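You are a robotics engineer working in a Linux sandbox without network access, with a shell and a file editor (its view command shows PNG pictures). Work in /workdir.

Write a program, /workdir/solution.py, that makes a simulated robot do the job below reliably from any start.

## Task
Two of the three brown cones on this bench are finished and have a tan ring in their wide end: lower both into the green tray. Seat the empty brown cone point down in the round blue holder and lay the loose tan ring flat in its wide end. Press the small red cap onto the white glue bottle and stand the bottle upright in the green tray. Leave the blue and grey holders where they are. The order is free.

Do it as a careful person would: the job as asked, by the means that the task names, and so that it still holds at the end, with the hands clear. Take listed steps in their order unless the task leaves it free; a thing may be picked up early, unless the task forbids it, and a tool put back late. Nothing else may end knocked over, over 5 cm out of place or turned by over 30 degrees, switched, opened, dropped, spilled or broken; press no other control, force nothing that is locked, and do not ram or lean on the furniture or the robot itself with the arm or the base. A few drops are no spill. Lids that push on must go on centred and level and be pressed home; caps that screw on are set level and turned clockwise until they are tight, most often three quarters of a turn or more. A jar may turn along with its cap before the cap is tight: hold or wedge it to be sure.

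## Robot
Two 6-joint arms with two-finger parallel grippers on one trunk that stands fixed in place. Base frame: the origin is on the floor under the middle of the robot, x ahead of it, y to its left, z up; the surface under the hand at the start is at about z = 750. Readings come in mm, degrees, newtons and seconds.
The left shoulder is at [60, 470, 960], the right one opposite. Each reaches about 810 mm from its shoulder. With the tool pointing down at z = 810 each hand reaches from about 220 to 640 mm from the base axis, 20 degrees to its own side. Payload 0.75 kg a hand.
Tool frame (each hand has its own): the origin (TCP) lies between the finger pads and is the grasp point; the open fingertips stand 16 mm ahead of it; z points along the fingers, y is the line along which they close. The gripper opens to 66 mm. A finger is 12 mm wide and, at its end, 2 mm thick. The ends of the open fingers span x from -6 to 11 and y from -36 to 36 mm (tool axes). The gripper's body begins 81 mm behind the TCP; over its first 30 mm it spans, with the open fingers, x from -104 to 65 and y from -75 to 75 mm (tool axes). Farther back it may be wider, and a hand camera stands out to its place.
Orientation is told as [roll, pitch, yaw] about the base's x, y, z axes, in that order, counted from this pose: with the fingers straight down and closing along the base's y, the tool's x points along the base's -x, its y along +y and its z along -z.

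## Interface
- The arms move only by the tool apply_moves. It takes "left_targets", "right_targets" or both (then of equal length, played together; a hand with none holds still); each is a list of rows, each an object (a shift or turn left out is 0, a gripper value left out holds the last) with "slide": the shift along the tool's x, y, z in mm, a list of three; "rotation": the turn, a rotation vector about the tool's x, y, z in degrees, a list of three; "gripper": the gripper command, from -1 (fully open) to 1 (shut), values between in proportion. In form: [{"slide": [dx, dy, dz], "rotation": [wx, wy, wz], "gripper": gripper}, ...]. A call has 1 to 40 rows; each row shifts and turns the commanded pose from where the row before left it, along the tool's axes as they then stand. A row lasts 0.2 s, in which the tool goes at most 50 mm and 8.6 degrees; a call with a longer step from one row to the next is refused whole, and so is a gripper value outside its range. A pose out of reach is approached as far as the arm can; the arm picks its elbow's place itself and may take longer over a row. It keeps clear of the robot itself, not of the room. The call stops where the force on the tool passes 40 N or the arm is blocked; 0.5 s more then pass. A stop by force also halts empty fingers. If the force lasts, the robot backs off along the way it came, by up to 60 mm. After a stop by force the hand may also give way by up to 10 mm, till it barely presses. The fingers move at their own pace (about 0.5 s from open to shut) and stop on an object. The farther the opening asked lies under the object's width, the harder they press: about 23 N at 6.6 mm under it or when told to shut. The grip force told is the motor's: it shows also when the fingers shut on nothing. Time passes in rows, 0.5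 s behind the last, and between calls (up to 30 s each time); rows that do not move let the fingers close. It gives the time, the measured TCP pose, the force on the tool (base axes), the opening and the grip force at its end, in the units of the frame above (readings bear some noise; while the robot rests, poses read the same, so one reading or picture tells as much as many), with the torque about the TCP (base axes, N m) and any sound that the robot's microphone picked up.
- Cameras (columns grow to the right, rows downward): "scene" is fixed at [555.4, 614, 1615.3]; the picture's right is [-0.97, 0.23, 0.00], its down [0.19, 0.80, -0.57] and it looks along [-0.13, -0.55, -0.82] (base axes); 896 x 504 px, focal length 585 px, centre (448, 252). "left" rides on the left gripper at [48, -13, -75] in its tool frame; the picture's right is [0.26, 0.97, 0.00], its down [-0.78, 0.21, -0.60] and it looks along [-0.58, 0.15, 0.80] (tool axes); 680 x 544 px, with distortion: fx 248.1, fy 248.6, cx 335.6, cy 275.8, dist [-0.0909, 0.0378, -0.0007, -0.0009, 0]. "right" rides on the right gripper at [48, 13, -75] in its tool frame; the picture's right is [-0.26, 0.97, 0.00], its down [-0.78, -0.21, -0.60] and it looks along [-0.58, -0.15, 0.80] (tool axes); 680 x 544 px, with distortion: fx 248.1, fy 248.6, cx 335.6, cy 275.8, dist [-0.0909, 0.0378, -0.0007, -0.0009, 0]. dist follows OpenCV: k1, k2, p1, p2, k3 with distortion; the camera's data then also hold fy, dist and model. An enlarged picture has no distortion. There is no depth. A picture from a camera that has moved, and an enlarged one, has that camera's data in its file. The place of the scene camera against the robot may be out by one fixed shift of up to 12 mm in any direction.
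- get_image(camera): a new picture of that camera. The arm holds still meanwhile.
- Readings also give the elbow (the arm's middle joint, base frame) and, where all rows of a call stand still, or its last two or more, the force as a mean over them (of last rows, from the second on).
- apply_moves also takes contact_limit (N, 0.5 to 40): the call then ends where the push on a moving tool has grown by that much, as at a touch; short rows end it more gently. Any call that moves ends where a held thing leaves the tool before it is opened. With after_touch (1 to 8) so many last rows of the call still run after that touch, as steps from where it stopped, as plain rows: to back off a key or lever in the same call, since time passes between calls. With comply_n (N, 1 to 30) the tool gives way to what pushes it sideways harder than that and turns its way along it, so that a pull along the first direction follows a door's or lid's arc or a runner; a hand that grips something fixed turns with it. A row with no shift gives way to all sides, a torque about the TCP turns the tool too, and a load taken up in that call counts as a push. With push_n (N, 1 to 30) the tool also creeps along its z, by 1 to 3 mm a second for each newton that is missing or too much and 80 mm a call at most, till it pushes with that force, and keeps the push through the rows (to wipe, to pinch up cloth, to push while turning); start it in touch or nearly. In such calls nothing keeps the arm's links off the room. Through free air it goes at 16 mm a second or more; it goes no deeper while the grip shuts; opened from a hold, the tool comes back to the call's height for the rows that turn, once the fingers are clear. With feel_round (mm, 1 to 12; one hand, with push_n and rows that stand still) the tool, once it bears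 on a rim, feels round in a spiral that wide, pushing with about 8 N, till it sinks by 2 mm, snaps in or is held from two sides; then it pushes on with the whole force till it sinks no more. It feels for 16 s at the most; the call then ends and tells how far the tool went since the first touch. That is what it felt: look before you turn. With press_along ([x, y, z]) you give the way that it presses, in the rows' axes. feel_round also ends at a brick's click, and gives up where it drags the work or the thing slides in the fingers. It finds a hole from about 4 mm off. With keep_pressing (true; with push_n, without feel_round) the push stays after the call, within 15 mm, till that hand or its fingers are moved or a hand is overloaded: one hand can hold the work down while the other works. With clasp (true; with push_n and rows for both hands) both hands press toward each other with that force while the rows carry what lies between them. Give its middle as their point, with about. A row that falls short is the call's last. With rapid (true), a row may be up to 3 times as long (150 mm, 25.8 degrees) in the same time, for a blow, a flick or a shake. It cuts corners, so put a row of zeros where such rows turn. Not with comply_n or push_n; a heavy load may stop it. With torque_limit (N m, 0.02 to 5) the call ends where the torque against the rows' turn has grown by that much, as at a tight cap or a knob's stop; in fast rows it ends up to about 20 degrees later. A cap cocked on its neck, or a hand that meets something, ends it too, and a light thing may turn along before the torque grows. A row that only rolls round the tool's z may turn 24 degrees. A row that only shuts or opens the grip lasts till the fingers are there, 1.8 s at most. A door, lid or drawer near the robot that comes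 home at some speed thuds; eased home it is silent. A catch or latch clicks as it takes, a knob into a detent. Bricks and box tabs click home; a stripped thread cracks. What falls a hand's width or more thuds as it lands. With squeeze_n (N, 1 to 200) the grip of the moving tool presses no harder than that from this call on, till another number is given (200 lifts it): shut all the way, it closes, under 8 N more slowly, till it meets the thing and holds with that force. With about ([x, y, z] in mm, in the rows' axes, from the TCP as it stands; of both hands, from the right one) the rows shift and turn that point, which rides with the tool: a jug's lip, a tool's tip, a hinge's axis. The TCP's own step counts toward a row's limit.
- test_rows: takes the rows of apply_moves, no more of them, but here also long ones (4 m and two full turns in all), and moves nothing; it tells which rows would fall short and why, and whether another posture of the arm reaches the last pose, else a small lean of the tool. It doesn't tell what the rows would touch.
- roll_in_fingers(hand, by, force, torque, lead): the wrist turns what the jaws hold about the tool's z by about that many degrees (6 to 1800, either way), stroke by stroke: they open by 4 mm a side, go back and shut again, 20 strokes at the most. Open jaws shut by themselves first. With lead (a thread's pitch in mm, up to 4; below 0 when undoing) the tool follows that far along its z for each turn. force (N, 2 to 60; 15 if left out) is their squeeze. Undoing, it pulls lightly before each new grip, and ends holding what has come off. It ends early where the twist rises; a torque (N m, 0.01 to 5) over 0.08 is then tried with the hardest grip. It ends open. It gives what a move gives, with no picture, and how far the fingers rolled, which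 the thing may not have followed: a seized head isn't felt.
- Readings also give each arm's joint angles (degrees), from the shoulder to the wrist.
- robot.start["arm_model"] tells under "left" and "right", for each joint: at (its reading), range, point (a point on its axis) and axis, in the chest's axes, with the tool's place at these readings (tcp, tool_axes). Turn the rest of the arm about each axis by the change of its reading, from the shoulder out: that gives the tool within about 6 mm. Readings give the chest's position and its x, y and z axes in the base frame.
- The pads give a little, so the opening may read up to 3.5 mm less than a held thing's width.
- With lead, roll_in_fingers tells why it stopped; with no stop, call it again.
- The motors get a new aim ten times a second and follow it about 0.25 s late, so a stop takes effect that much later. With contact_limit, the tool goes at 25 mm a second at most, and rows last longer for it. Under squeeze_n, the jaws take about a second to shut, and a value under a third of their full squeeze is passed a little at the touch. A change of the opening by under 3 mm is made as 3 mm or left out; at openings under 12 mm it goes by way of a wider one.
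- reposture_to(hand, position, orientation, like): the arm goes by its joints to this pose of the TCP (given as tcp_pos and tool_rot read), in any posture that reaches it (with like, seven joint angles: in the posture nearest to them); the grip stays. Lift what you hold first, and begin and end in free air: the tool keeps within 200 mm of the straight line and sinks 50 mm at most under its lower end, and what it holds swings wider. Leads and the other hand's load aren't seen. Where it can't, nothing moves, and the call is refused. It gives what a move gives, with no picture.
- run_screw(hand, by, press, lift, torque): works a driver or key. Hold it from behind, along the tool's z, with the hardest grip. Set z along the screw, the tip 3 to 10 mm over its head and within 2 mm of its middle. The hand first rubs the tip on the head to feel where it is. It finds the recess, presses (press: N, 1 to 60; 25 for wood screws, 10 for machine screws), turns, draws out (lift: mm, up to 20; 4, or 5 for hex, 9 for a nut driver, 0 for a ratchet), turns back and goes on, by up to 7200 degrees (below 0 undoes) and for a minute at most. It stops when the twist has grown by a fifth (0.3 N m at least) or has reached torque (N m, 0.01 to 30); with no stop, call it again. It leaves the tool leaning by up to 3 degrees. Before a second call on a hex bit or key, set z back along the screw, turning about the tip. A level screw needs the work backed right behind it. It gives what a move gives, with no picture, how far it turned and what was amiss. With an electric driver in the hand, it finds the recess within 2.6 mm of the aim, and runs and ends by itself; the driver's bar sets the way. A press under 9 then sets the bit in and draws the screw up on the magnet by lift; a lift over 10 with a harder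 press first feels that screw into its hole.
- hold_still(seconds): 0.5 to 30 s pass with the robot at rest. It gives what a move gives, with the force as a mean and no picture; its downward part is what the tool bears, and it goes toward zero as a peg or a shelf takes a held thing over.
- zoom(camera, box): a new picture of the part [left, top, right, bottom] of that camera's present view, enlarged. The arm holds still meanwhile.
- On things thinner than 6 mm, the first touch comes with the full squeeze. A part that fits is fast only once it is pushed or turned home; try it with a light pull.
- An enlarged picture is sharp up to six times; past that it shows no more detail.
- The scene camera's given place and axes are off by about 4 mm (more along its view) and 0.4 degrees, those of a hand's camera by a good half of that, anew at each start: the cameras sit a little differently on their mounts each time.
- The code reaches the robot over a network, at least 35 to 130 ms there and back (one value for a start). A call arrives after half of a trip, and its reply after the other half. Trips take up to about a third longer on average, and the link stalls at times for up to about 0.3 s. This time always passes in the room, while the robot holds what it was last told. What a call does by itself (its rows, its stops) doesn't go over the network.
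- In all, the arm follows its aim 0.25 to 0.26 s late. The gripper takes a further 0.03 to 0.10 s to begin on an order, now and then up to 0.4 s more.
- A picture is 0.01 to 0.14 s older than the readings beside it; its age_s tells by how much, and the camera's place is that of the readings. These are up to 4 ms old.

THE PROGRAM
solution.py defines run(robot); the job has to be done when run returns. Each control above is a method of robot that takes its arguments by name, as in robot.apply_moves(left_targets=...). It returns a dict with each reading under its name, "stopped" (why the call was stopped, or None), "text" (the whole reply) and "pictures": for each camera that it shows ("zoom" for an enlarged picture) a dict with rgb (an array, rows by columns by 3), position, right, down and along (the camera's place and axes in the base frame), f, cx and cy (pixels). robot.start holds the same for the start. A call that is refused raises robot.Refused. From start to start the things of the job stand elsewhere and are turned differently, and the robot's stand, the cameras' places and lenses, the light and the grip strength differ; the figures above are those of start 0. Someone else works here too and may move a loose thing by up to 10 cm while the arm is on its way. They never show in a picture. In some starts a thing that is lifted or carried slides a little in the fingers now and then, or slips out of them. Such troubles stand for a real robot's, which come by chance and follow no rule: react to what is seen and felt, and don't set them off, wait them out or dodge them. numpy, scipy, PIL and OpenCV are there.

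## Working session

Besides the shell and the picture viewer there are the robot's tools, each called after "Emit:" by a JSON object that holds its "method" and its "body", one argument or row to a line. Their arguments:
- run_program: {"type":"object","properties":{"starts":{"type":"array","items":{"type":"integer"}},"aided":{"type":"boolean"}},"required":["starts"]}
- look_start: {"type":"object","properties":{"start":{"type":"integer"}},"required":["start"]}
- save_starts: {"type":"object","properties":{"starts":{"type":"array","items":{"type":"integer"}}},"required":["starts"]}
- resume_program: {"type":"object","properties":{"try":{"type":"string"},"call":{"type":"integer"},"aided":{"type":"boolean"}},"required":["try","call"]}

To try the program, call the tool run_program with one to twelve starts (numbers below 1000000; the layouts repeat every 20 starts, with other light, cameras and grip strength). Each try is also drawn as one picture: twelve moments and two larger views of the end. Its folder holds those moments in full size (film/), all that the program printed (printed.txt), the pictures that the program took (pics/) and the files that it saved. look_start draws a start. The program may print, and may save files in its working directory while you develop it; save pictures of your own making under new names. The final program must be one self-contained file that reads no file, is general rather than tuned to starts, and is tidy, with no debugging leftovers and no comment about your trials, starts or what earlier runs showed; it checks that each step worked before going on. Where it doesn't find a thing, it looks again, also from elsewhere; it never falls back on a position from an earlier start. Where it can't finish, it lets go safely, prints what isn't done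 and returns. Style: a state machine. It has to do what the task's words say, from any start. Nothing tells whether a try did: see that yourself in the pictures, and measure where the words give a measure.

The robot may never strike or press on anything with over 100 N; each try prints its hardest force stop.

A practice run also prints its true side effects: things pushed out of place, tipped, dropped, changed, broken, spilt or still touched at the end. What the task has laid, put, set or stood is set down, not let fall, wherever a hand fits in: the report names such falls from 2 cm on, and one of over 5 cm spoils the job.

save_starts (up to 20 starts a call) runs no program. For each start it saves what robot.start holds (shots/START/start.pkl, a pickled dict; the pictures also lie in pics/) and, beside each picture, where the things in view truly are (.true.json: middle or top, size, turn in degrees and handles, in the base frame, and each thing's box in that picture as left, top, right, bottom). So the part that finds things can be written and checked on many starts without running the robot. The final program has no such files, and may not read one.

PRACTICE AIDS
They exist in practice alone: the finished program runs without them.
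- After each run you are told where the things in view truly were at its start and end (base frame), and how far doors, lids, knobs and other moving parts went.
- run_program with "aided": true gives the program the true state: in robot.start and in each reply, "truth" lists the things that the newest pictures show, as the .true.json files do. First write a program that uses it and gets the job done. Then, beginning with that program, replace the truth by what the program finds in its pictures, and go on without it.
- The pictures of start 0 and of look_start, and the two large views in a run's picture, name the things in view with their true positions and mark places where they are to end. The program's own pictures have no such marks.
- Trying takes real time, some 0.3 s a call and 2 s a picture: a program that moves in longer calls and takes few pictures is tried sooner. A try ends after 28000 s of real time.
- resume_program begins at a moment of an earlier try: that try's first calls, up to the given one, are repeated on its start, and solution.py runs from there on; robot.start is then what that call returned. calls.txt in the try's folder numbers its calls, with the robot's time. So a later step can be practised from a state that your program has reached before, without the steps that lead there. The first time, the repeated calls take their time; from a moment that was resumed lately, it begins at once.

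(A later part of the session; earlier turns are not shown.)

```bash
cd /workdir && cat src/a_geometry.py src/b_shapes.py
```

```text
import collections
import contextlib
import functools
import heapq
import itertools
import re

import cv2
import numpy as np
from scipy.spatial import ConvexHull, cKDTree
from scipy.spatial.transform import Rotation

# ---------------------------------------------------------------- geometry
# Lengths are in mm and angles in degrees. A pose is a 4 x 4 matrix.

BENCH_Z = 750.0
UP = np.array([0.0, 0.0, 1.0])
FINGERS_DOWN = np.diag([-1.0, 1.0, -1.0])


def unit(v):
    return v / np.maximum(np.linalg.norm(v, axis=-1, keepdims=True), 1e-12)


def wrap(angle, period=360.0):
    return (angle + period / 2) % period - period / 2


def rot(axis, angle):
    """The turn about axis 0, 1 or 2; a stack of turns for an array of angles."""
    a, b = (axis + 1) % 3, (axis + 2) % 3
    R = np.zeros(np.shape(angle) + (3, 3))
    R[..., axis, axis] = 1
    R[..., a, a] = R[..., b, b] = np.cos(np.radians(angle))
    R[..., b, a] = np.sin(np.radians(angle))
    R[..., a, b] = -R[..., b, a]
    return R


rot_x, rot_y, rot_z = (functools.partial(rot, axis) for axis in range(3))


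def from_rotvec(v):
    return cv2.Rodrigues(np.radians(np.asarray(v, float)))[0]


def to_rotvec(R):
    return Rotation.from_matrix(R).as_rotvec(degrees=True)


def pose(position=(0, 0, 0), R=np.eye(3)):
    T = np.zeros(np.broadcast_shapes(np.shape(position)[:-1], R.shape[:-2]) + (4, 4))
    T[..., :3, :3], T[..., :3, 3], T[..., 3, 3] = R, position, 1
    return T


def inverse(T):
    return pose(-T[:3, :3].T @ T[:3, 3], T[:3, :3].T)


def apply(T, points):
    return np.asarray(points, float) @ T[:3, :3].T + T[:3, 3]


def shifted(T, shift):
    return pose(T[..., :3, 3] + shift, T[..., :3, :3])


def nudged(T, step, pivot=None):
    """T shifted by step[:3] and turned by the rotation vector step[3:] about the pivot."""
    pivot = T[:3, 3] if pivot is None else pivot
    R = from_rotvec(step[3:])
    return pose(pivot + R @ (T[:3, 3] - pivot) + step[:3], R @ T[:3, :3])


def difference(A, B):
    """The shift and rotation vector that take pose B to pose A."""
    return np.r_[A[:3, 3] - B[:3, 3], to_rotvec(A[:3, :3] @ B[:3, :3].T)]


def lever(pivot, axes=np.eye(3)):
    """Turns a small nudge about the pivot, given in these axes, into one about the base's origin."""
    return np.block([[axes, np.radians(np.cross(pivot, axes.T).T)], [np.zeros((3, 3)), axes]])


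def between(A, B, mm, degrees):
    """Poses on the straight way from A (left out) to B, in steps no longer than those given."""
    d = difference(B, A)
    n = max(1, int(np.ceil(max(np.linalg.norm(d[:3]) / mm, np.linalg.norm(d[3:]) / degrees))))
    return [nudged(A, d * k / n) for k in range(1, n + 1)]


def bearing(v):
    return np.degrees(np.arctan2(v[1], v[0]))


def tilt(T):
    """How far the pose's z axis leans from the vertical."""
    return np.degrees(np.arccos(np.clip(T[2, 2], -1, 1)))


def level(heading):
    return rot_z(heading)[:, 0]


def aim(heading, dip):
    """Tool axes with the jaws level and the fingers pointing along the heading, dip below level."""
    return rot_z(heading) @ rot_y(dip - 90) @ FINGERS_DOWN


# ---------------------------------------------------------------- shapes
# Each thing is a few convex parts, with its origin under its middle and z along its axis.


class Part:
    """A convex body."""

    def __init__(self, *loops):
        self.points = np.vstack(loops).astype(float)
        hull = ConvexHull(self.points)
        self.faces = self.points[hull.simplices]
        self.planes = np.unique(hull.equations.round(5), axis=0)
        self.centre = (self.points.max(0) + self.points.min(0)) / 2
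        self.radius = np.linalg.norm(self.points - self.centre, axis=1).max()
        ends, sides = [], []
        for face, others in enumerate(hull.neighbors):
            for corner, other in enumerate(others):
                if other > face and hull.equations[face, :3] @ hull.equations[other, :3] < 1 - 1e-7:
                    ends.append(self.points[np.delete(hull.simplices[face], corner)])
                    sides.append(hull.equations[[face, other]])
        self.ends, self.sides = np.array(ends), np.array(sides)

    def outline(self, eye):
        """The edges that bound the part as seen from the eye, and their outward directions."""
        facing = self.sides[..., :3] @ eye + self.sides[..., 3] > 0
        ends = self.ends[facing[:, 0] != facing[:, 1]]
        out = unit(np.cross(ends[:, 0] - eye, ends[:, 1] - eye))
        return ends, out * np.sign(((ends[:, 0] - self.centre) * out).sum(1))[:, None]

    def entry(self, eye, rays):
        """Where each ray from the eye enters the part, in ray lengths; infinite if it misses."""
        result = np.full(len(rays), np.inf)
        way = self.centre - eye
        near = way @ way - np.maximum(unit(rays) @ way, 0) ** 2 < self.radius ** 2
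        if near.any():
            rate = rays[near] @ self.planes[:, :3].T
            rate[np.abs(rate) < 1e-9] = 1e-9
            t = -(self.planes[:, :3] @ eye + self.planes[:, 3]) / rate
            first, last = np.where(rate < 0, t, 0).max(1), np.where(rate > 0, t, np.inf).min(1)
            result[near] = np.where(first < last, first, np.inf)
        return result

    def depths(self, points):
        """A lower bound of each point's distance from the part; negative inside it."""
        return (points @ self.planes[:, :3].T + self.planes[:, 3]).max(-1)

    def gap(self, points, enough):
        """The distance to the nearest point, counted no farther than enough."""
        near = points[((points - self.centre) ** 2).sum(1) < (self.radius + enough) ** 2]
        return self.depths(near).min(initial=enough)

    def skin(self, spacing, lids=True):
        """Points all over the surface; without lids, the level faces are left out."""
        found = []
        for face in self.faces:
            if lids or np.ptp(face[:, 2]) > 1e-6:
                n = int(np.linalg.norm(face - np.roll(face, 1, axis=0), axis=1).max() / spacing) + 1
                a, b = np.triu_indices(n + 1)
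                found.append(np.c_[a, b - a, n - b] @ face / n)
        found = np.vstack(found)
        return found[np.unique((found / spacing).round(), axis=0, return_index=True)[1]]


def loop(radius, z, n=24):
    a = np.arange(n) * 2 * np.pi / n
    return np.c_[radius * np.cos(a), radius * np.sin(a), np.full(n, float(z))]


def rounded(half_x, half_y, corner, z):
    return np.array([np.array([sx * (half_x - corner), sy * (half_y - corner), z]) + corner * level(start + a)
                     for sx, sy, start in ((1, 1, 0), (-1, 1, 90), (-1, -1, 180), (1, -1, 270))
                     for a in (0, 22.5, 45, 67.5, 90)])


def bulged(corner, flat, corner_z, flat_z):
    """A hexagon whose sides bow a little."""
    corners = loop(corner, corner_z, 6)
    points = []
    for k, t in itertools.product(range(6), (0, 0.25, 0.5, 0.75)):
        bow = (flat - corner * np.cos(np.pi / 6)) * level(60 * k + 30) + (flat_z - corner_z) * UP
        points.append((1 - t) * corners[k] + t * corners[(k + 1) % 6] + 4 * t * (1 - t) * bow)
    return np.array(points)


def box(xs, ys, zs):
    return np.array(list(itertools.product(xs, ys, zs)), float)


class Shape:
    """Convex parts of one colour; they may have a hole through them or a hollow open at the top."""

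    def __init__(self, colour, parts, hole=(), hollow=None, walls=None):
        self.colour, self.parts, self.hole, self.hollow, self.walls = colour, parts, hole, hollow, walls
        self.points = np.vstack([part.points for part in parts])
        self.corners = self.points[::1 + len(self.points) // 30]
        self.height = self.points[:, 2].max()
        self.centre = (self.points.max(0) + self.points.min(0)) / 2
        self.radius = np.linalg.norm(self.points - self.centre, axis=1).max()

    def cloud(self):
        if self.walls:
            return np.vstack([wall.skin(8, lids=False) for wall in self.walls])
        return np.vstack([part.skin(6) for part in self.parts])

    def hides(self, eye, points, limit):
        """Which lines of sight meet the shape within limit times the way to their point."""
        hidden = np.any([part.entry(eye, points - eye) < limit for part in self.parts], axis=0)
        if self.hollow and hidden.any():
            entry = np.minimum(self.hollow.entry(eye, points - eye), 2)
            from_above = eye[2] + entry * (points[:, 2] - eye[2]) > self.height - 0.1
            hidden &= ~(from_above & (self.hollow.depths(points) < 3))
        return hidden


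HOLDER_PARTS = [Part(loop(39.8, 0, 32), loop(39.8, 6, 32)), Part(loop(28.5, 6, 32), loop(27.5, 50, 32))]
RING_RIM = bulged(32.2, 29.4, 15.2, 14.7)
TRAY_FLOOR = np.array([114.0, 139.0, 4.0])

BLUE_HOLDER = Shape("blue", HOLDER_PARTS)
GREY_HOLDER = Shape("grey", HOLDER_PARTS)
CONE = Shape("brown", [Part(loop(2.3, 0, 6), loop(39.9, 97.4, 6))], hollow=Part(loop(15, 40, 6), loop(37, 97.4, 6)))
RING = Shape("tan", [Part(RING_RIM, RING_RIM - 1.5 * UP, loop(16, 0))], hole=(loop(7.7, 0), loop(7.7, 2.5)))
CAP = Shape("red", [Part(loop(6.2, 0, 16), loop(6.0, 10, 16), loop(4.8, 30, 16), loop(3.2, 32.5, 16))])
BOTTLE = Shape("white", [
    Part(rounded(15.3, 9.5, 9, 0), rounded(16.8, 11, 10.5, 3), rounded(16.8, 11, 10.5, 42),
         rounded(15.3, 9.8, 9.5, 52), loop(6.8, 61, 16)),
    Part(loop(7.6, 63, 16), loop(7.6, 72, 16), loop(3.8, 77, 16)),
    Part(loop(3.8, 77, 12), loop(1.2, 108, 12))])
TRAY = Shape("green", [Part(rounded(129.8, 154.8, 20, 49.2), rounded(129.8, 154.8, 20, 44.9)),
                       Part(rounded(113, 142.7, 12, 0), rounded(117, 146.7, 12, 44.9))],
             hollow=Part(rounded(114, 139, 5, 0), rounded(116, 141, 5, 49.2)),
             walls=[Part(rounded(*half, 5, 0), rounded(*half, 5, 50)) for half in (TRAY_FLOOR[:2], (129, 154))])

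# The hand, in the tool frame. A finger is given from its pad outward.
BLADE_POINTS = np.vstack([box((-0.7, 9.0), (0, 1.6), (16.3,)),
                          [[-16.5, 4.1, -30], [21.4, 4.1, -30], [17.6, 24, -30], [-8, 24, -30]]])
KNUCKLE_POINTS = np.vstack([[[-15.5, 3, -26], [21.5, 3, -26], [20, 24, -26], [20, 42, -36]],
                            box((31,), (3, 42), (-42,)), box((-26, 35), (3, 42), (-54, -81))])
BLADES = {side: Shape("black", [Part(BLADE_POINTS * [1, side, 1])]) for side in (1, -1)}
KNUCKLES = {side: Shape("black", [Part(KNUCKLE_POINTS * [1, side, 1])]) for side in (1, -1)}
PALM = Shape("black", [Part(box((-36, 15), (-75, 75), (-66, -125))),
                       Part(box((-106, -36), (-26, 26), (-72, -135)))])
WRIST = Shape("black", [Part(box((15, 68), (-40, 40), (-64, -111))),
                        Part(box((15, 36), (-75, 75), (-76, -125))),
                        Part(box((-35, 35), (-45, 45), (-111, -235)))])
LINK = Shape("black", [Part(box((-45, 45), (-50, 50), (-40, 340)))])
PLATFORM = Part(box((-300, 195), (-600, 600), (780, 838)))


class Body:
    """Something with an uncertain pose: on its own, or riding on a carrier."""

    centre = np.zeros(3)

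    def __init__(self, local, carrier=None):
        self.local, self.carrier = local, carrier

    @property
    def T(self):
        return self.local if self.carrier is None else self.carrier.T @ self.local

    @property
    def position(self):
        return self.T[:3, 3]

    @property
    def middle(self):
        return apply(self.T, self.centre)

    def ride(self, carrier):
        self.local = self.T if carrier is None else inverse(carrier.T) @ self.T
        self.carrier = carrier

    def levers(self):
        """How the pose moves with a correction of this body and of each of its carriers."""
        if self.carrier is None:
            return {self: lever(self.middle)}
        return {self: lever(self.middle, self.carrier.T[:3, :3]), **self.carrier.levers()}

    def correct(self, step):
        self.local = nudged(self.local, step, apply(self.local, self.centre))


class Thing(Body):
    """A shape at a pose.

    seen is the share of its outline in the last view and quality how well that fitted. witnesses
    tells, for each viewpoint, how well the pose was borne out from there.
    """

    def __init__(self, name, shape, local, carrier=None):
        super().__init__(local, carrier)
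        self.name, self.shape, self.centre = name, shape, shape.centre
        self.seen, self.quality, self.witnesses, self.handled = 0.0, 0.0, {}, False

    @property
    def trust(self):
        """Over 0 if the pose is likely right; it takes two witnesses to reach 1."""
        return sum(min(weight, 0.9) for weight in self.witnesses.values())

    def at(self, T):
        return Thing(self.name, self.shape, T)


class Belief:
    """One covariance for the errors of all cameras, arms and things."""

    def __init__(self):
        self.covariance = np.zeros((0, 0))
        self.spans = {}

    def restart(self, owner, slack):
        if owner not in self.spans:
            self.spans[owner] = slice(len(self.covariance), len(self.covariance) + len(slack))
            self.covariance = np.pad(self.covariance, (0, len(slack)))
        self.covariance[self.spans[owner], :] = self.covariance[:, self.spans[owner]] = 0
        self.loosen(owner, slack)

    def loosen(self, owner, slack):
        self.covariance[self.spans[owner], self.spans[owner]] += np.diag(np.square(slack) + 1e-6)

    def levers(self, body):
        matrix = np.zeros((6, len(self.covariance)))
        for owner, part in body.levers().items():
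            if owner in self.spans:
                matrix[:, self.spans[owner]] = part
        return matrix

    def correct(self, step):
        for owner, span in self.spans.items():
            owner.correct(step[span])

    def doubt(self, body, other):
        """How far, in mm, the body's middle may be out as seen from the other body."""
        matrix = (np.linalg.inv(lever(body.middle)) @ (self.levers(body) - self.levers(other)))[:3]
        return np.sqrt(np.linalg.eigvalsh(matrix @ self.covariance @ matrix.T)[-1])
```

```bash
cd /workdir && cat src/c_vision.py
```

```text
# ---------------------------------------------------------------- vision

# For log(red / green), log(blue / green) and log brightness, all against the bench top: the range
# of each colour, and how far outside it the likeness has fallen to a half.
COLOURS = {
    "brown": ((0.16, 0.45, 0.10), (-0.30, 0.08, 0.15), (-3.2, -0.9, 0.35)),
    "tan": ((0.10, 0.30, 0.06), (-0.45, -0.14, 0.06), (-1.9, -0.1, 0.3)),
    "blue": ((-0.60, -0.17, 0.10), (0.24, 0.70, 0.10), (-2.2, -0.2, 0.4)),
    "green": ((-0.90, -0.30, 0.14), (-0.42, -0.08, 0.10), (-2.2, 0.1, 0.4)),
    "red": ((0.75, 2.00, 0.25), (-0.45, 0.15, 0.20), (-3.4, -0.6, 0.4)),
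    "grey": ((-0.17, 0.00, 0.08), (-0.04, 0.12, 0.06), (-1.6, -0.25, 0.3)),
    "white": ((-0.20, 0.05, 0.15), (-0.10, 0.12, 0.10), (-1.1, 0.3, 0.3)),
    "bench": ((-0.12, 0.17, 0.03), (-0.17, 0.12, 0.03), (-1.1, 0.8, 0.12)),
    "black": ((-0.30, 0.12, 0.06), (-0.25, 0.45, 0.06), (-5.0, -1.1, 0.2)),
}
PALE = {"white": 0.08, "grey": 0.12}


def sample(image, uv):
    uv = np.asarray(uv, np.float32)
    flat = uv.reshape(len(uv), -1, 2)
    values = cv2.remap(image, flat, None, cv2.INTER_LINEAR, borderMode=cv2.BORDER_REPLICATE)
    return values.reshape(uv.shape[:-1] + image.shape[2:])


def bench_colour(rgb):
    """The colour of the pale bench top, which fills much of any overview."""
    pixels = cv2.blur(rgb, (5, 5))[::3, ::3].reshape(-1, 3).astype(float) + 1
    tint = np.log(pixels / pixels[:, 1:2])
    pale = ((np.abs(tint[:, 0]) < 0.2) & (np.abs(tint[:, 2] + 0.08) < 0.25)
            & (pixels[:, 1] > 90) & (pixels.max(1) < 235))
    if pale.sum() < 200:
        return np.array([160.0, 165.0, 150.0])
    return np.exp(np.median(tint[pale], axis=0)) * np.percentile(pixels[pale, 1], 60)


def camera_pose(picture):
    axes = np.c_[picture["right"], picture["down"], picture["along"]]
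    return pose(picture["position"], Rotation.from_matrix(axes).as_matrix())


class View:
    """A picture and the camera that took it. Blinds are things that only hide others."""

    def __init__(self, picture, camera, white, blinds, viewpoint):
        self.camera, self.blinds, self.viewpoint = camera, blinds, viewpoint
        self.f = np.array([picture["f"], picture.get("fy", picture["f"])])
        self.c = np.array([picture["cx"], picture["cy"]])
        self.dist = np.array(picture.get("dist", np.zeros(5)), float)
        self.rgb = picture["rgb"]
        self.size = np.array(self.rgb.shape[1::-1])
        balanced = (cv2.GaussianBlur(self.rgb.astype(np.float32), (0, 0), 0.7) + 1.5) / white.astype(np.float32)
        self.tone = np.sqrt(balanced)
        logs = np.log(balanced)
        self.features = (logs[..., 0] - logs[..., 1], logs[..., 2] - logs[..., 1], logs[..., 1])
        self.maps = {}

    def likeness(self, colour, blur=0):
        """For each pixel, from 0 to 1, how well it fits the colour."""
        if (colour, blur) not in self.maps:
            if blur:
                result = cv2.GaussianBlur(self.likeness(colour), (0, 0), blur)
            else:
                result = 1 / (1 + sum(((value - np.clip(value, low, high)) / soft) ** 2
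                                      for value, (low, high, soft) in zip(self.features, COLOURS[colour])))
                if colour in PALE:
                    result *= np.clip(0.15 + self.coolness / PALE[colour], 0, 1)
            self.maps[colour, blur] = result
        return self.maps[colour, blur]

    def coolness(self):
        """How much bluer each pixel is than the bench around it; this tells pale things from the bench."""
        cool, pale = self.features[1] - 0.5 * self.features[0], self.likeness("bench")
        sums = [cv2.blur(cv2.blur(image, (121, 121)), (121, 121)) for image in (cool * pale, pale)]
        overall = (cool * pale).sum() / (pale.sum() + 1)
        return cv2.GaussianBlur(cool, (0, 0), 0.8) - (sums[0] + 0.2 * overall) / (sums[1] + 0.2)

    def project(self, points):
        """Pixels of the points, and which of them lie in the picture."""
        q = apply(inverse(self.camera.T), points)
        x, y = (q[..., k] / np.maximum(q[..., 2], 1.0) for k in (0, 1))
        r2 = x * x + y * y
        k1, k2, p1, p2 = self.dist[:4]
        near = np.minimum(r2, 3.0)
        radial = 1 + k1 * near + k2 * near ** 2
        u = (x * radial + 2 * p1 * x * y + p2 * (r2 + 2 * x * x)) * self.f[0] + self.c[0]
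        v = (y * radial + 2 * p2 * x * y + p1 * (r2 + 2 * y * y)) * self.f[1] + self.c[1]
        inside = (q[..., 2] > 10) & (r2 < 3.0) & (u > 3) & (v > 3) & (u < self.size[0] - 4) & (v < self.size[1] - 4)
        return np.stack([u, v], -1), inside

    def pixel(self, point):
        """The size of a pixel at the point, in mm."""
        return np.linalg.norm(point - self.camera.position, axis=-1) / self.f[0]

    def hidden(self, points, things, colour=None):
        """Which points lie behind one of the things, or in front of one of this colour."""
        eye, hidden = self.camera.position, np.zeros(len(points), bool)
        rays = unit(points - eye)
        for thing in things:
            way = thing.middle - eye
            if (way @ way - np.maximum(rays @ way, 0) ** 2 < thing.shape.radius ** 2).any():
                back = inverse(thing.T)
                limit = np.inf if thing.shape.colour == colour else 1.0
                hidden |= thing.shape.hides(apply(back, eye), apply(back, points), limit)
        return hidden

    def covers(self, thing):
        way = apply(inverse(self.camera.T), thing.middle)
        return (np.abs(way[:2]) - 1.6 * thing.shape.radius < 0.6 * self.size / self.f * way[2]).all()


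def spread(ends, out, spacing):
    """Evenly spaced points on the edges, each with its edge's outward direction."""
    reach = np.r_[0, np.cumsum(np.linalg.norm(ends[:, 1] - ends[:, 0], axis=1))]
    n = int(np.clip(reach[-1] / spacing, 8, 160))
    at = (np.arange(n) + 0.5) * reach[-1] / n
    k = np.searchsorted(reach, at) - 1
    t = ((at - reach[k]) / (reach[k + 1] - reach[k]))[:, None]
    return ends[k, 0] * (1 - t) + ends[k, 1] * t, out[k]


def silhouette(shape, eye, spacing):
    """Points on the edges that bound the shape and its hole, with directions off the shape."""
    points, outs = [np.zeros((0, 3))], [np.zeros((0, 3))]
    for part in shape.parts:
        ends, out = part.outline(eye)
        if len(ends):
            p, out = spread(ends, out, spacing)
            free = np.ones(len(p), bool)
            for other in shape.parts:
                if other is not part:
                    free &= np.isinf(other.entry(eye, p + 0.3 * out - eye))
            points.append(p[free])
            outs.append(out[free])
    for rim, other in zip(shape.hole, shape.hole[::-1]):
        ends = np.stack([rim, np.roll(rim, -1, axis=0)], axis=1)
        out = unit(np.cross(ends[:, 0] - eye, ends[:, 1] - eye))
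        out *= np.sign(((rim.mean(0) - rim) * out).sum(1))[:, None]
        p, out = spread(ends, out, spacing / 2)
        across = eye + (p - eye) * (other[0, 2] - eye[2]) / (rim[0, 2] - eye[2] + 1e-9)
        free = np.linalg.norm(across[:, :2], axis=1) < np.linalg.norm(other[0, :2])
        points.append(p[free])
        outs.append(out[free])
    return np.vstack(points), np.vstack(outs)


class Outline:
    """Points on a thing's outline that the view should show, given what else is there."""

    def __init__(self, view, thing, others=()):
        self.view, self.colour = view, thing.shape.colour
        self.eye, T = view.camera.position, thing.T
        points, outs = silhouette(thing.shape, apply(inverse(T), self.eye), max(2.5 * view.pixel(thing.middle), 1.0))
        self.total = max(len(points), 1)
        points, outs = apply(T, points), outs @ T[:3, :3].T
        keep = view.project(points)[1]
        margin = 2.0 * view.pixel(points[keep])[:, None] * outs[keep]
        probes = np.vstack([points[keep] + margin, points[keep] - margin])
        keep[keep] = ~view.hidden(probes, [o for o in others if o is not thing], self.colour).reshape(2, -1).any(0)
        self.points, outs = points[keep], outs[keep]
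        self.count = len(self.points)
        uv = view.project(self.points + 0.1 * np.eye(4, 3)[:, None])[0]
        self.uv, self.slope = uv[3], np.moveaxis(uv[:3] - uv[3], 0, -1) / 0.1
        along = np.einsum("nij,nj->ni", self.slope, np.cross(outs, self.points - self.eye))
        normal = unit(along[:, ::-1] * [1, -1])
        self.normal = normal * np.sign(np.einsum("ni,nij,nj->n", normal, self.slope, outs))[:, None]
        self.pixels_per_mm = np.linalg.norm(np.einsum("ni,nij->nj", self.normal, self.slope), axis=1)

    def flow(self):
        """How each point moves in the picture with a small nudge about the base's origin."""
        return np.concatenate([self.slope, np.radians(np.cross(self.points[:, None], self.slope))], axis=2)

    def measure(self, reach):
        """How far outward the true edge lies at each point, and how sure that is."""
        offsets = np.arange(-reach - 3, reach + 3.1, 0.5)
        uv = self.uv[:, None] + offsets[:, None] * self.normal[:, None]
        sideways = self.normal[:, None, ::-1] * [1, -1]
        tone = sum(sample(self.view.tone, uv + k * sideways) for k in (-1, 0, 1)) / 3
        like = sum(sample(self.view.likeness(self.colour), uv + k * sideways) for k in (-1, 0, 1)) / 3
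        step = np.linalg.norm(tone[:, 7:-5] - tone[:, 5:-7], axis=-1)
        inner = np.maximum(like[:, 3:-11], like[:, 1:-13])
        outer = np.minimum(like[:, 11:-3], like[:, 13:-1])
        if self.colour in PALE:
            step = np.hypot(step, 0.05 * np.maximum(like[:, 5:-7] - like[:, 7:-5], 0))
            fitting, faint = (0.2 + 0.8 * inner) * (1 - 0.5 * outer), 0.015
        else:
            fitting, faint = np.minimum(2 * inner, 1) * np.clip(1.85 - 1.7 * outer / inner, 0.1, 1), 0.04
        offsets, before, at, after = offsets[7:-7], step[:, :-2], step[:, 1:-1], step[:, 2:]
        worth = fitting * at ** 2 / (at ** 2 + faint ** 2) * (at >= before) * (at > after)
        liking = worth * (at + 0.02) ** 0.3 * np.exp(-0.5 * (offsets / reach) ** 2)
        peaks = offsets + 0.5 * np.clip(0.5 * (after - before) / np.maximum(2 * at - before - after, 1e-6), -0.5, 0.5)
        best = np.arange(self.count), liking.argmax(1)
        return peaks[best], worth[best]

    def agreement(self):
        """From 0 to 1, how well the picture bears the outline out."""
        if self.count < 8:
            return 0.0
        offset, worth = self.measure(4)
        return float(np.mean(np.minimum(1.5 * worth, 1) * np.exp(-(offset / (1 + 0.5 * self.pixels_per_mm)) ** 4)))


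class Fit:
    """Corrects a belief so that the outlines of some things meet the edges in one view."""

    def __init__(self, belief, view, things, others):
        self.belief, self.view, self.things = belief, view, list(things)
        self.others = self.things + [o for o in others if o not in self.things] + view.blinds
        self.before = [(owner, dict(vars(owner))) for owner in belief.spans]
        self.root = np.linalg.cholesky(belief.covariance)
        self.moved = np.zeros(len(self.root))
        self.remaining = np.eye(len(self.root))

    def outlines(self):
        """Each outline in sight, with how its points move for each unit of the belief's doubt."""
        camera = self.belief.levers(self.view.camera)
        for thing in self.things:
            outline = Outline(self.view, thing, self.others)
            if outline.count >= 8:
                yield outline, outline.flow() @ ((self.belief.levers(thing) - camera) @ self.root)

    def step(self, step):
        self.moved += step
        self.belief.correct(self.root @ step)

    def search(self):
        """Lays the outlines roughly on their colours, where the doubt is too wide for edges."""
        found = [(o, flow, slice(None, None, max(1, o.count // 36))) for o, flow in self.outlines()
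                 if o.colour != "black"]
        if not found:
            return
        flows = np.vstack([np.vstack(flow[some]) for _, flow, some in found])
        sizes, ways = np.linalg.svd(flows / np.sqrt(len(flows) / 2), full_matrices=False)[1:]
        ways, random = ways[:6], np.random.default_rng(0)
        mean, scatter = np.zeros(6), 1.2 * np.eye(6)
        for blur in (8, 5, 3, 2, 2):
            if sizes[0] < max(blur, 3):
                continue
            tries = mean + random.standard_normal((800, 6)) @ scatter.T
            tries[0] = mean
            score = -0.01 * ((tries + ways @ self.moved) ** 2).sum(1)
            for outline, flow, some in found:
                uv = outline.uv[some] + np.moveaxis(flow[some] @ ways.T @ tries.T, -1, 0)
                like, depth = self.view.likeness(outline.colour, blur), 0.8 * blur * outline.normal[some]
                contrast = sample(like, uv - depth) - sample(like, uv + depth)
                score += contrast.mean(1) * min(1.0, outline.count / 40)
            best = tries[np.argsort(-score)[:32]]
            mean = best[:8].mean(0)
            scatter = 1.2 * np.linalg.cholesky(np.cov(best.T) + 1e-4 * np.eye(6))
        self.step(mean @ ways)

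    def refine(self, reaches=(10, 6, 4, 3)):
        """Robust least squares. Each outline may also swell and shift a little, as no model is exact."""
        n = len(self.moved)
        for reach in reaches:
            found = list(self.outlines())
            if not found:
                break
            rows, offsets, worths, noises = [], [], [], []
            for k, (outline, flow) in enumerate(found):
                noise = 0.4 + 0.2 * outline.pixels_per_mm
                own = np.zeros((outline.count, len(found), 3))
                own[:, k] = noise[:, None] * np.c_[np.ones(outline.count), 0.5 * outline.normal]
                rows.append(np.c_[np.einsum("ni,nij->nj", outline.normal, flow), own.reshape(outline.count, -1)])
                offset, worth = outline.measure(reach)
                offsets.append(offset)
                worths.append(worth * min(1.0, 20.0 / outline.count))
                noises.append(noise)
            J, offset, worth, noise = (np.concatenate(x) for x in (rows, offsets, worths, noises))
            step, moved = np.zeros(J.shape[1]), np.r_[self.moved, np.zeros(3 * len(found))]
            for width in (reach, reach / 2, reach / 3, reach / 4):
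                weight = worth / noise ** 2 / (1 + ((offset - J @ step) / np.maximum(width, noise)) ** 2) ** 2
                information = J.T @ (J * weight[:, None]) + np.eye(len(step))
                step = np.linalg.solve(information, J.T @ (weight * offset) - moved)
            self.remaining = np.linalg.inv(information)[:n, :n]
            self.step(step[:n])
        for thing in self.things:
            outline = Outline(self.view, thing, self.others)
            thing.seen, thing.quality = outline.count / outline.total, outline.agreement()

    def keep(self):
        covariance = self.root @ self.remaining @ self.root.T
        self.belief.covariance = (covariance + covariance.T) / 2 + 1e-9 * np.eye(len(covariance))

    def undo(self):
        for owner, state in self.before:
            vars(owner).update(state, **{key: vars(owner)[key] for key in ("seen", "quality") if key in state})


def unexplained(view, colour, others):
    """The colour's likeness, without what known things account for."""
    like = view.likeness(colour) ** (1 if colour in PALE else 2)
    for other in others:
        if other.shape is not TRAY and (other.shape.colour == colour or colour in ("tan", "white")):
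            for part in other.shape.parts:
                uv, inside = view.project(apply(other.T, part.points))
                if inside.any():
                    corners = np.clip(uv, -5000, 5000).round().astype(np.int32)
                    cv2.fillConvexPoly(like, cv2.convexHull(corners), 0.0)
    return like


def hunches(view, thing, others, rests, low, high):
    """Poses, best first, at which the thing's outline would fall on edges of its colour."""
    shape = thing.shape
    step = max(2.5, shape.radius / 15)
    grid = step * (box(range(20), range(20), (9.5,)) - 9.5)
    half, top = 10 * step + shape.radius / 2, max(apply(rest, shape.points)[:, 2].max() for rest in rests)
    corners = box((-half, half), (-half, half), (0, top))
    like = unexplained(view, shape.colour, others)
    found, blurred = [], {}
    for x, y in itertools.product(*(np.arange(a + 10 * step, b + 10 * step, 20 * step) for a, b in zip(low, high))):
        anchor = np.array([x, y, BENCH_Z])
        uv, inside = view.project(anchor + np.r_[corners, grid[::21]])
        if not inside.any():
            continue
        (left, top), (right, bottom) = np.clip([uv.min(0), uv.max(0)], 0, view.size).astype(int)
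        if like[top:bottom, left:right].sum() * view.pixel(anchor) ** 2 < 0.1 * shape.radius ** 2:
            continue
        blur = int(np.clip(round(0.5 * step / view.pixel(anchor)), 1, 8))
        if blur not in blurred:
            blurred[blur] = cv2.GaussianBlur(like, (0, 0), 0.8 * blur)
        for rest in rests:
            outline = Outline(view, thing.at(shifted(rest, anchor)))
            if outline.count < 8:
                continue
            some = slice(None, None, max(1, outline.count // 28))
            uv, inside = view.project(outline.points[some] + grid[:, None])
            inner, outer = (sample(blurred[blur], uv + side * blur * outline.normal[some]) for side in (-1.3, 1.3))
            score = ((inner - outer) * inside).mean(1) * np.sqrt(outline.count / outline.total)
            found.append((score.max(), shifted(rest, anchor + grid[score.argmax()])))
    best = []
    for score, T in sorted(found, key=lambda item: -item[0]):
        alike = sum(np.linalg.norm(apply(T, shape.centre) - apply(B, shape.centre)) < shape.radius / 2 for B in best)
        if score > 0.08 and alike < 4 and len(best) < 12:
            best.append(T)
    return best


def merit(thing):
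    return thing.quality * min(1.0, 0.4 + thing.seen) * (thing.seen > 0.2)


def astray(thing):
    return thing.seen > 0.15 and thing.quality < 0.28


def try_out(view, trial, slack, others, riders=(), search=False):
    """Fits a trial pose, along with what rides on the thing, without changing what is believed."""
    belief = Belief()
    belief.restart(trial, slack)
    copies = [Thing(rider.name, rider.shape, rider.local, trial) for rider in riders]
    fit = Fit(belief, view, [trial] + copies, others)
    if search:
        fit.search()
    fit.refine((6, 4, 3))
    trial.quality = np.mean([trial.quality] + [copy.quality for copy in copies if copy.seen > 0.3])
    return trial


def grounded(view, thing, others):
    """Whether the view shows bench or tray around the thing, as opposed to the room beyond."""
    points = loop(thing.shape.radius + 12, BENCH_Z) + thing.middle * [1, 1, 0]
    uv, inside = view.project(points)
    inside &= ~view.hidden(points, others + view.blinds + [thing])
    ground = np.maximum(*(sample(view.likeness(colour), uv) for colour in ("bench", "green")))
    return inside.sum() < 6 or ground[inside].mean() > 0.45


def detect(view, thing, riders, others, rests, low, high):
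    """The thing at poses that fit the view, between two corners of the bench.

    If something rides on it, that is looked for instead, as it stands out better.
    """
    mark, offset = (riders[0], riders[0].local) if riders else (thing, np.eye(4))
    rests = [shifted(rest @ offset, -apply(rest @ offset, mark.centre) * [1, 1, 0]) for rest in rests]
    slack = [0.15 * thing.shape.radius + 3] * 2 + [2, 0.5, 0.5, 12]
    for T in hunches(view, mark, others, rests, low, high):
        trial = try_out(view, thing.at(T @ inverse(offset)), slack, others, riders)
        if (low < trial.middle[:2]).all() and (trial.middle[:2] < high).all() and grounded(view, trial, others):
            yield trial
```

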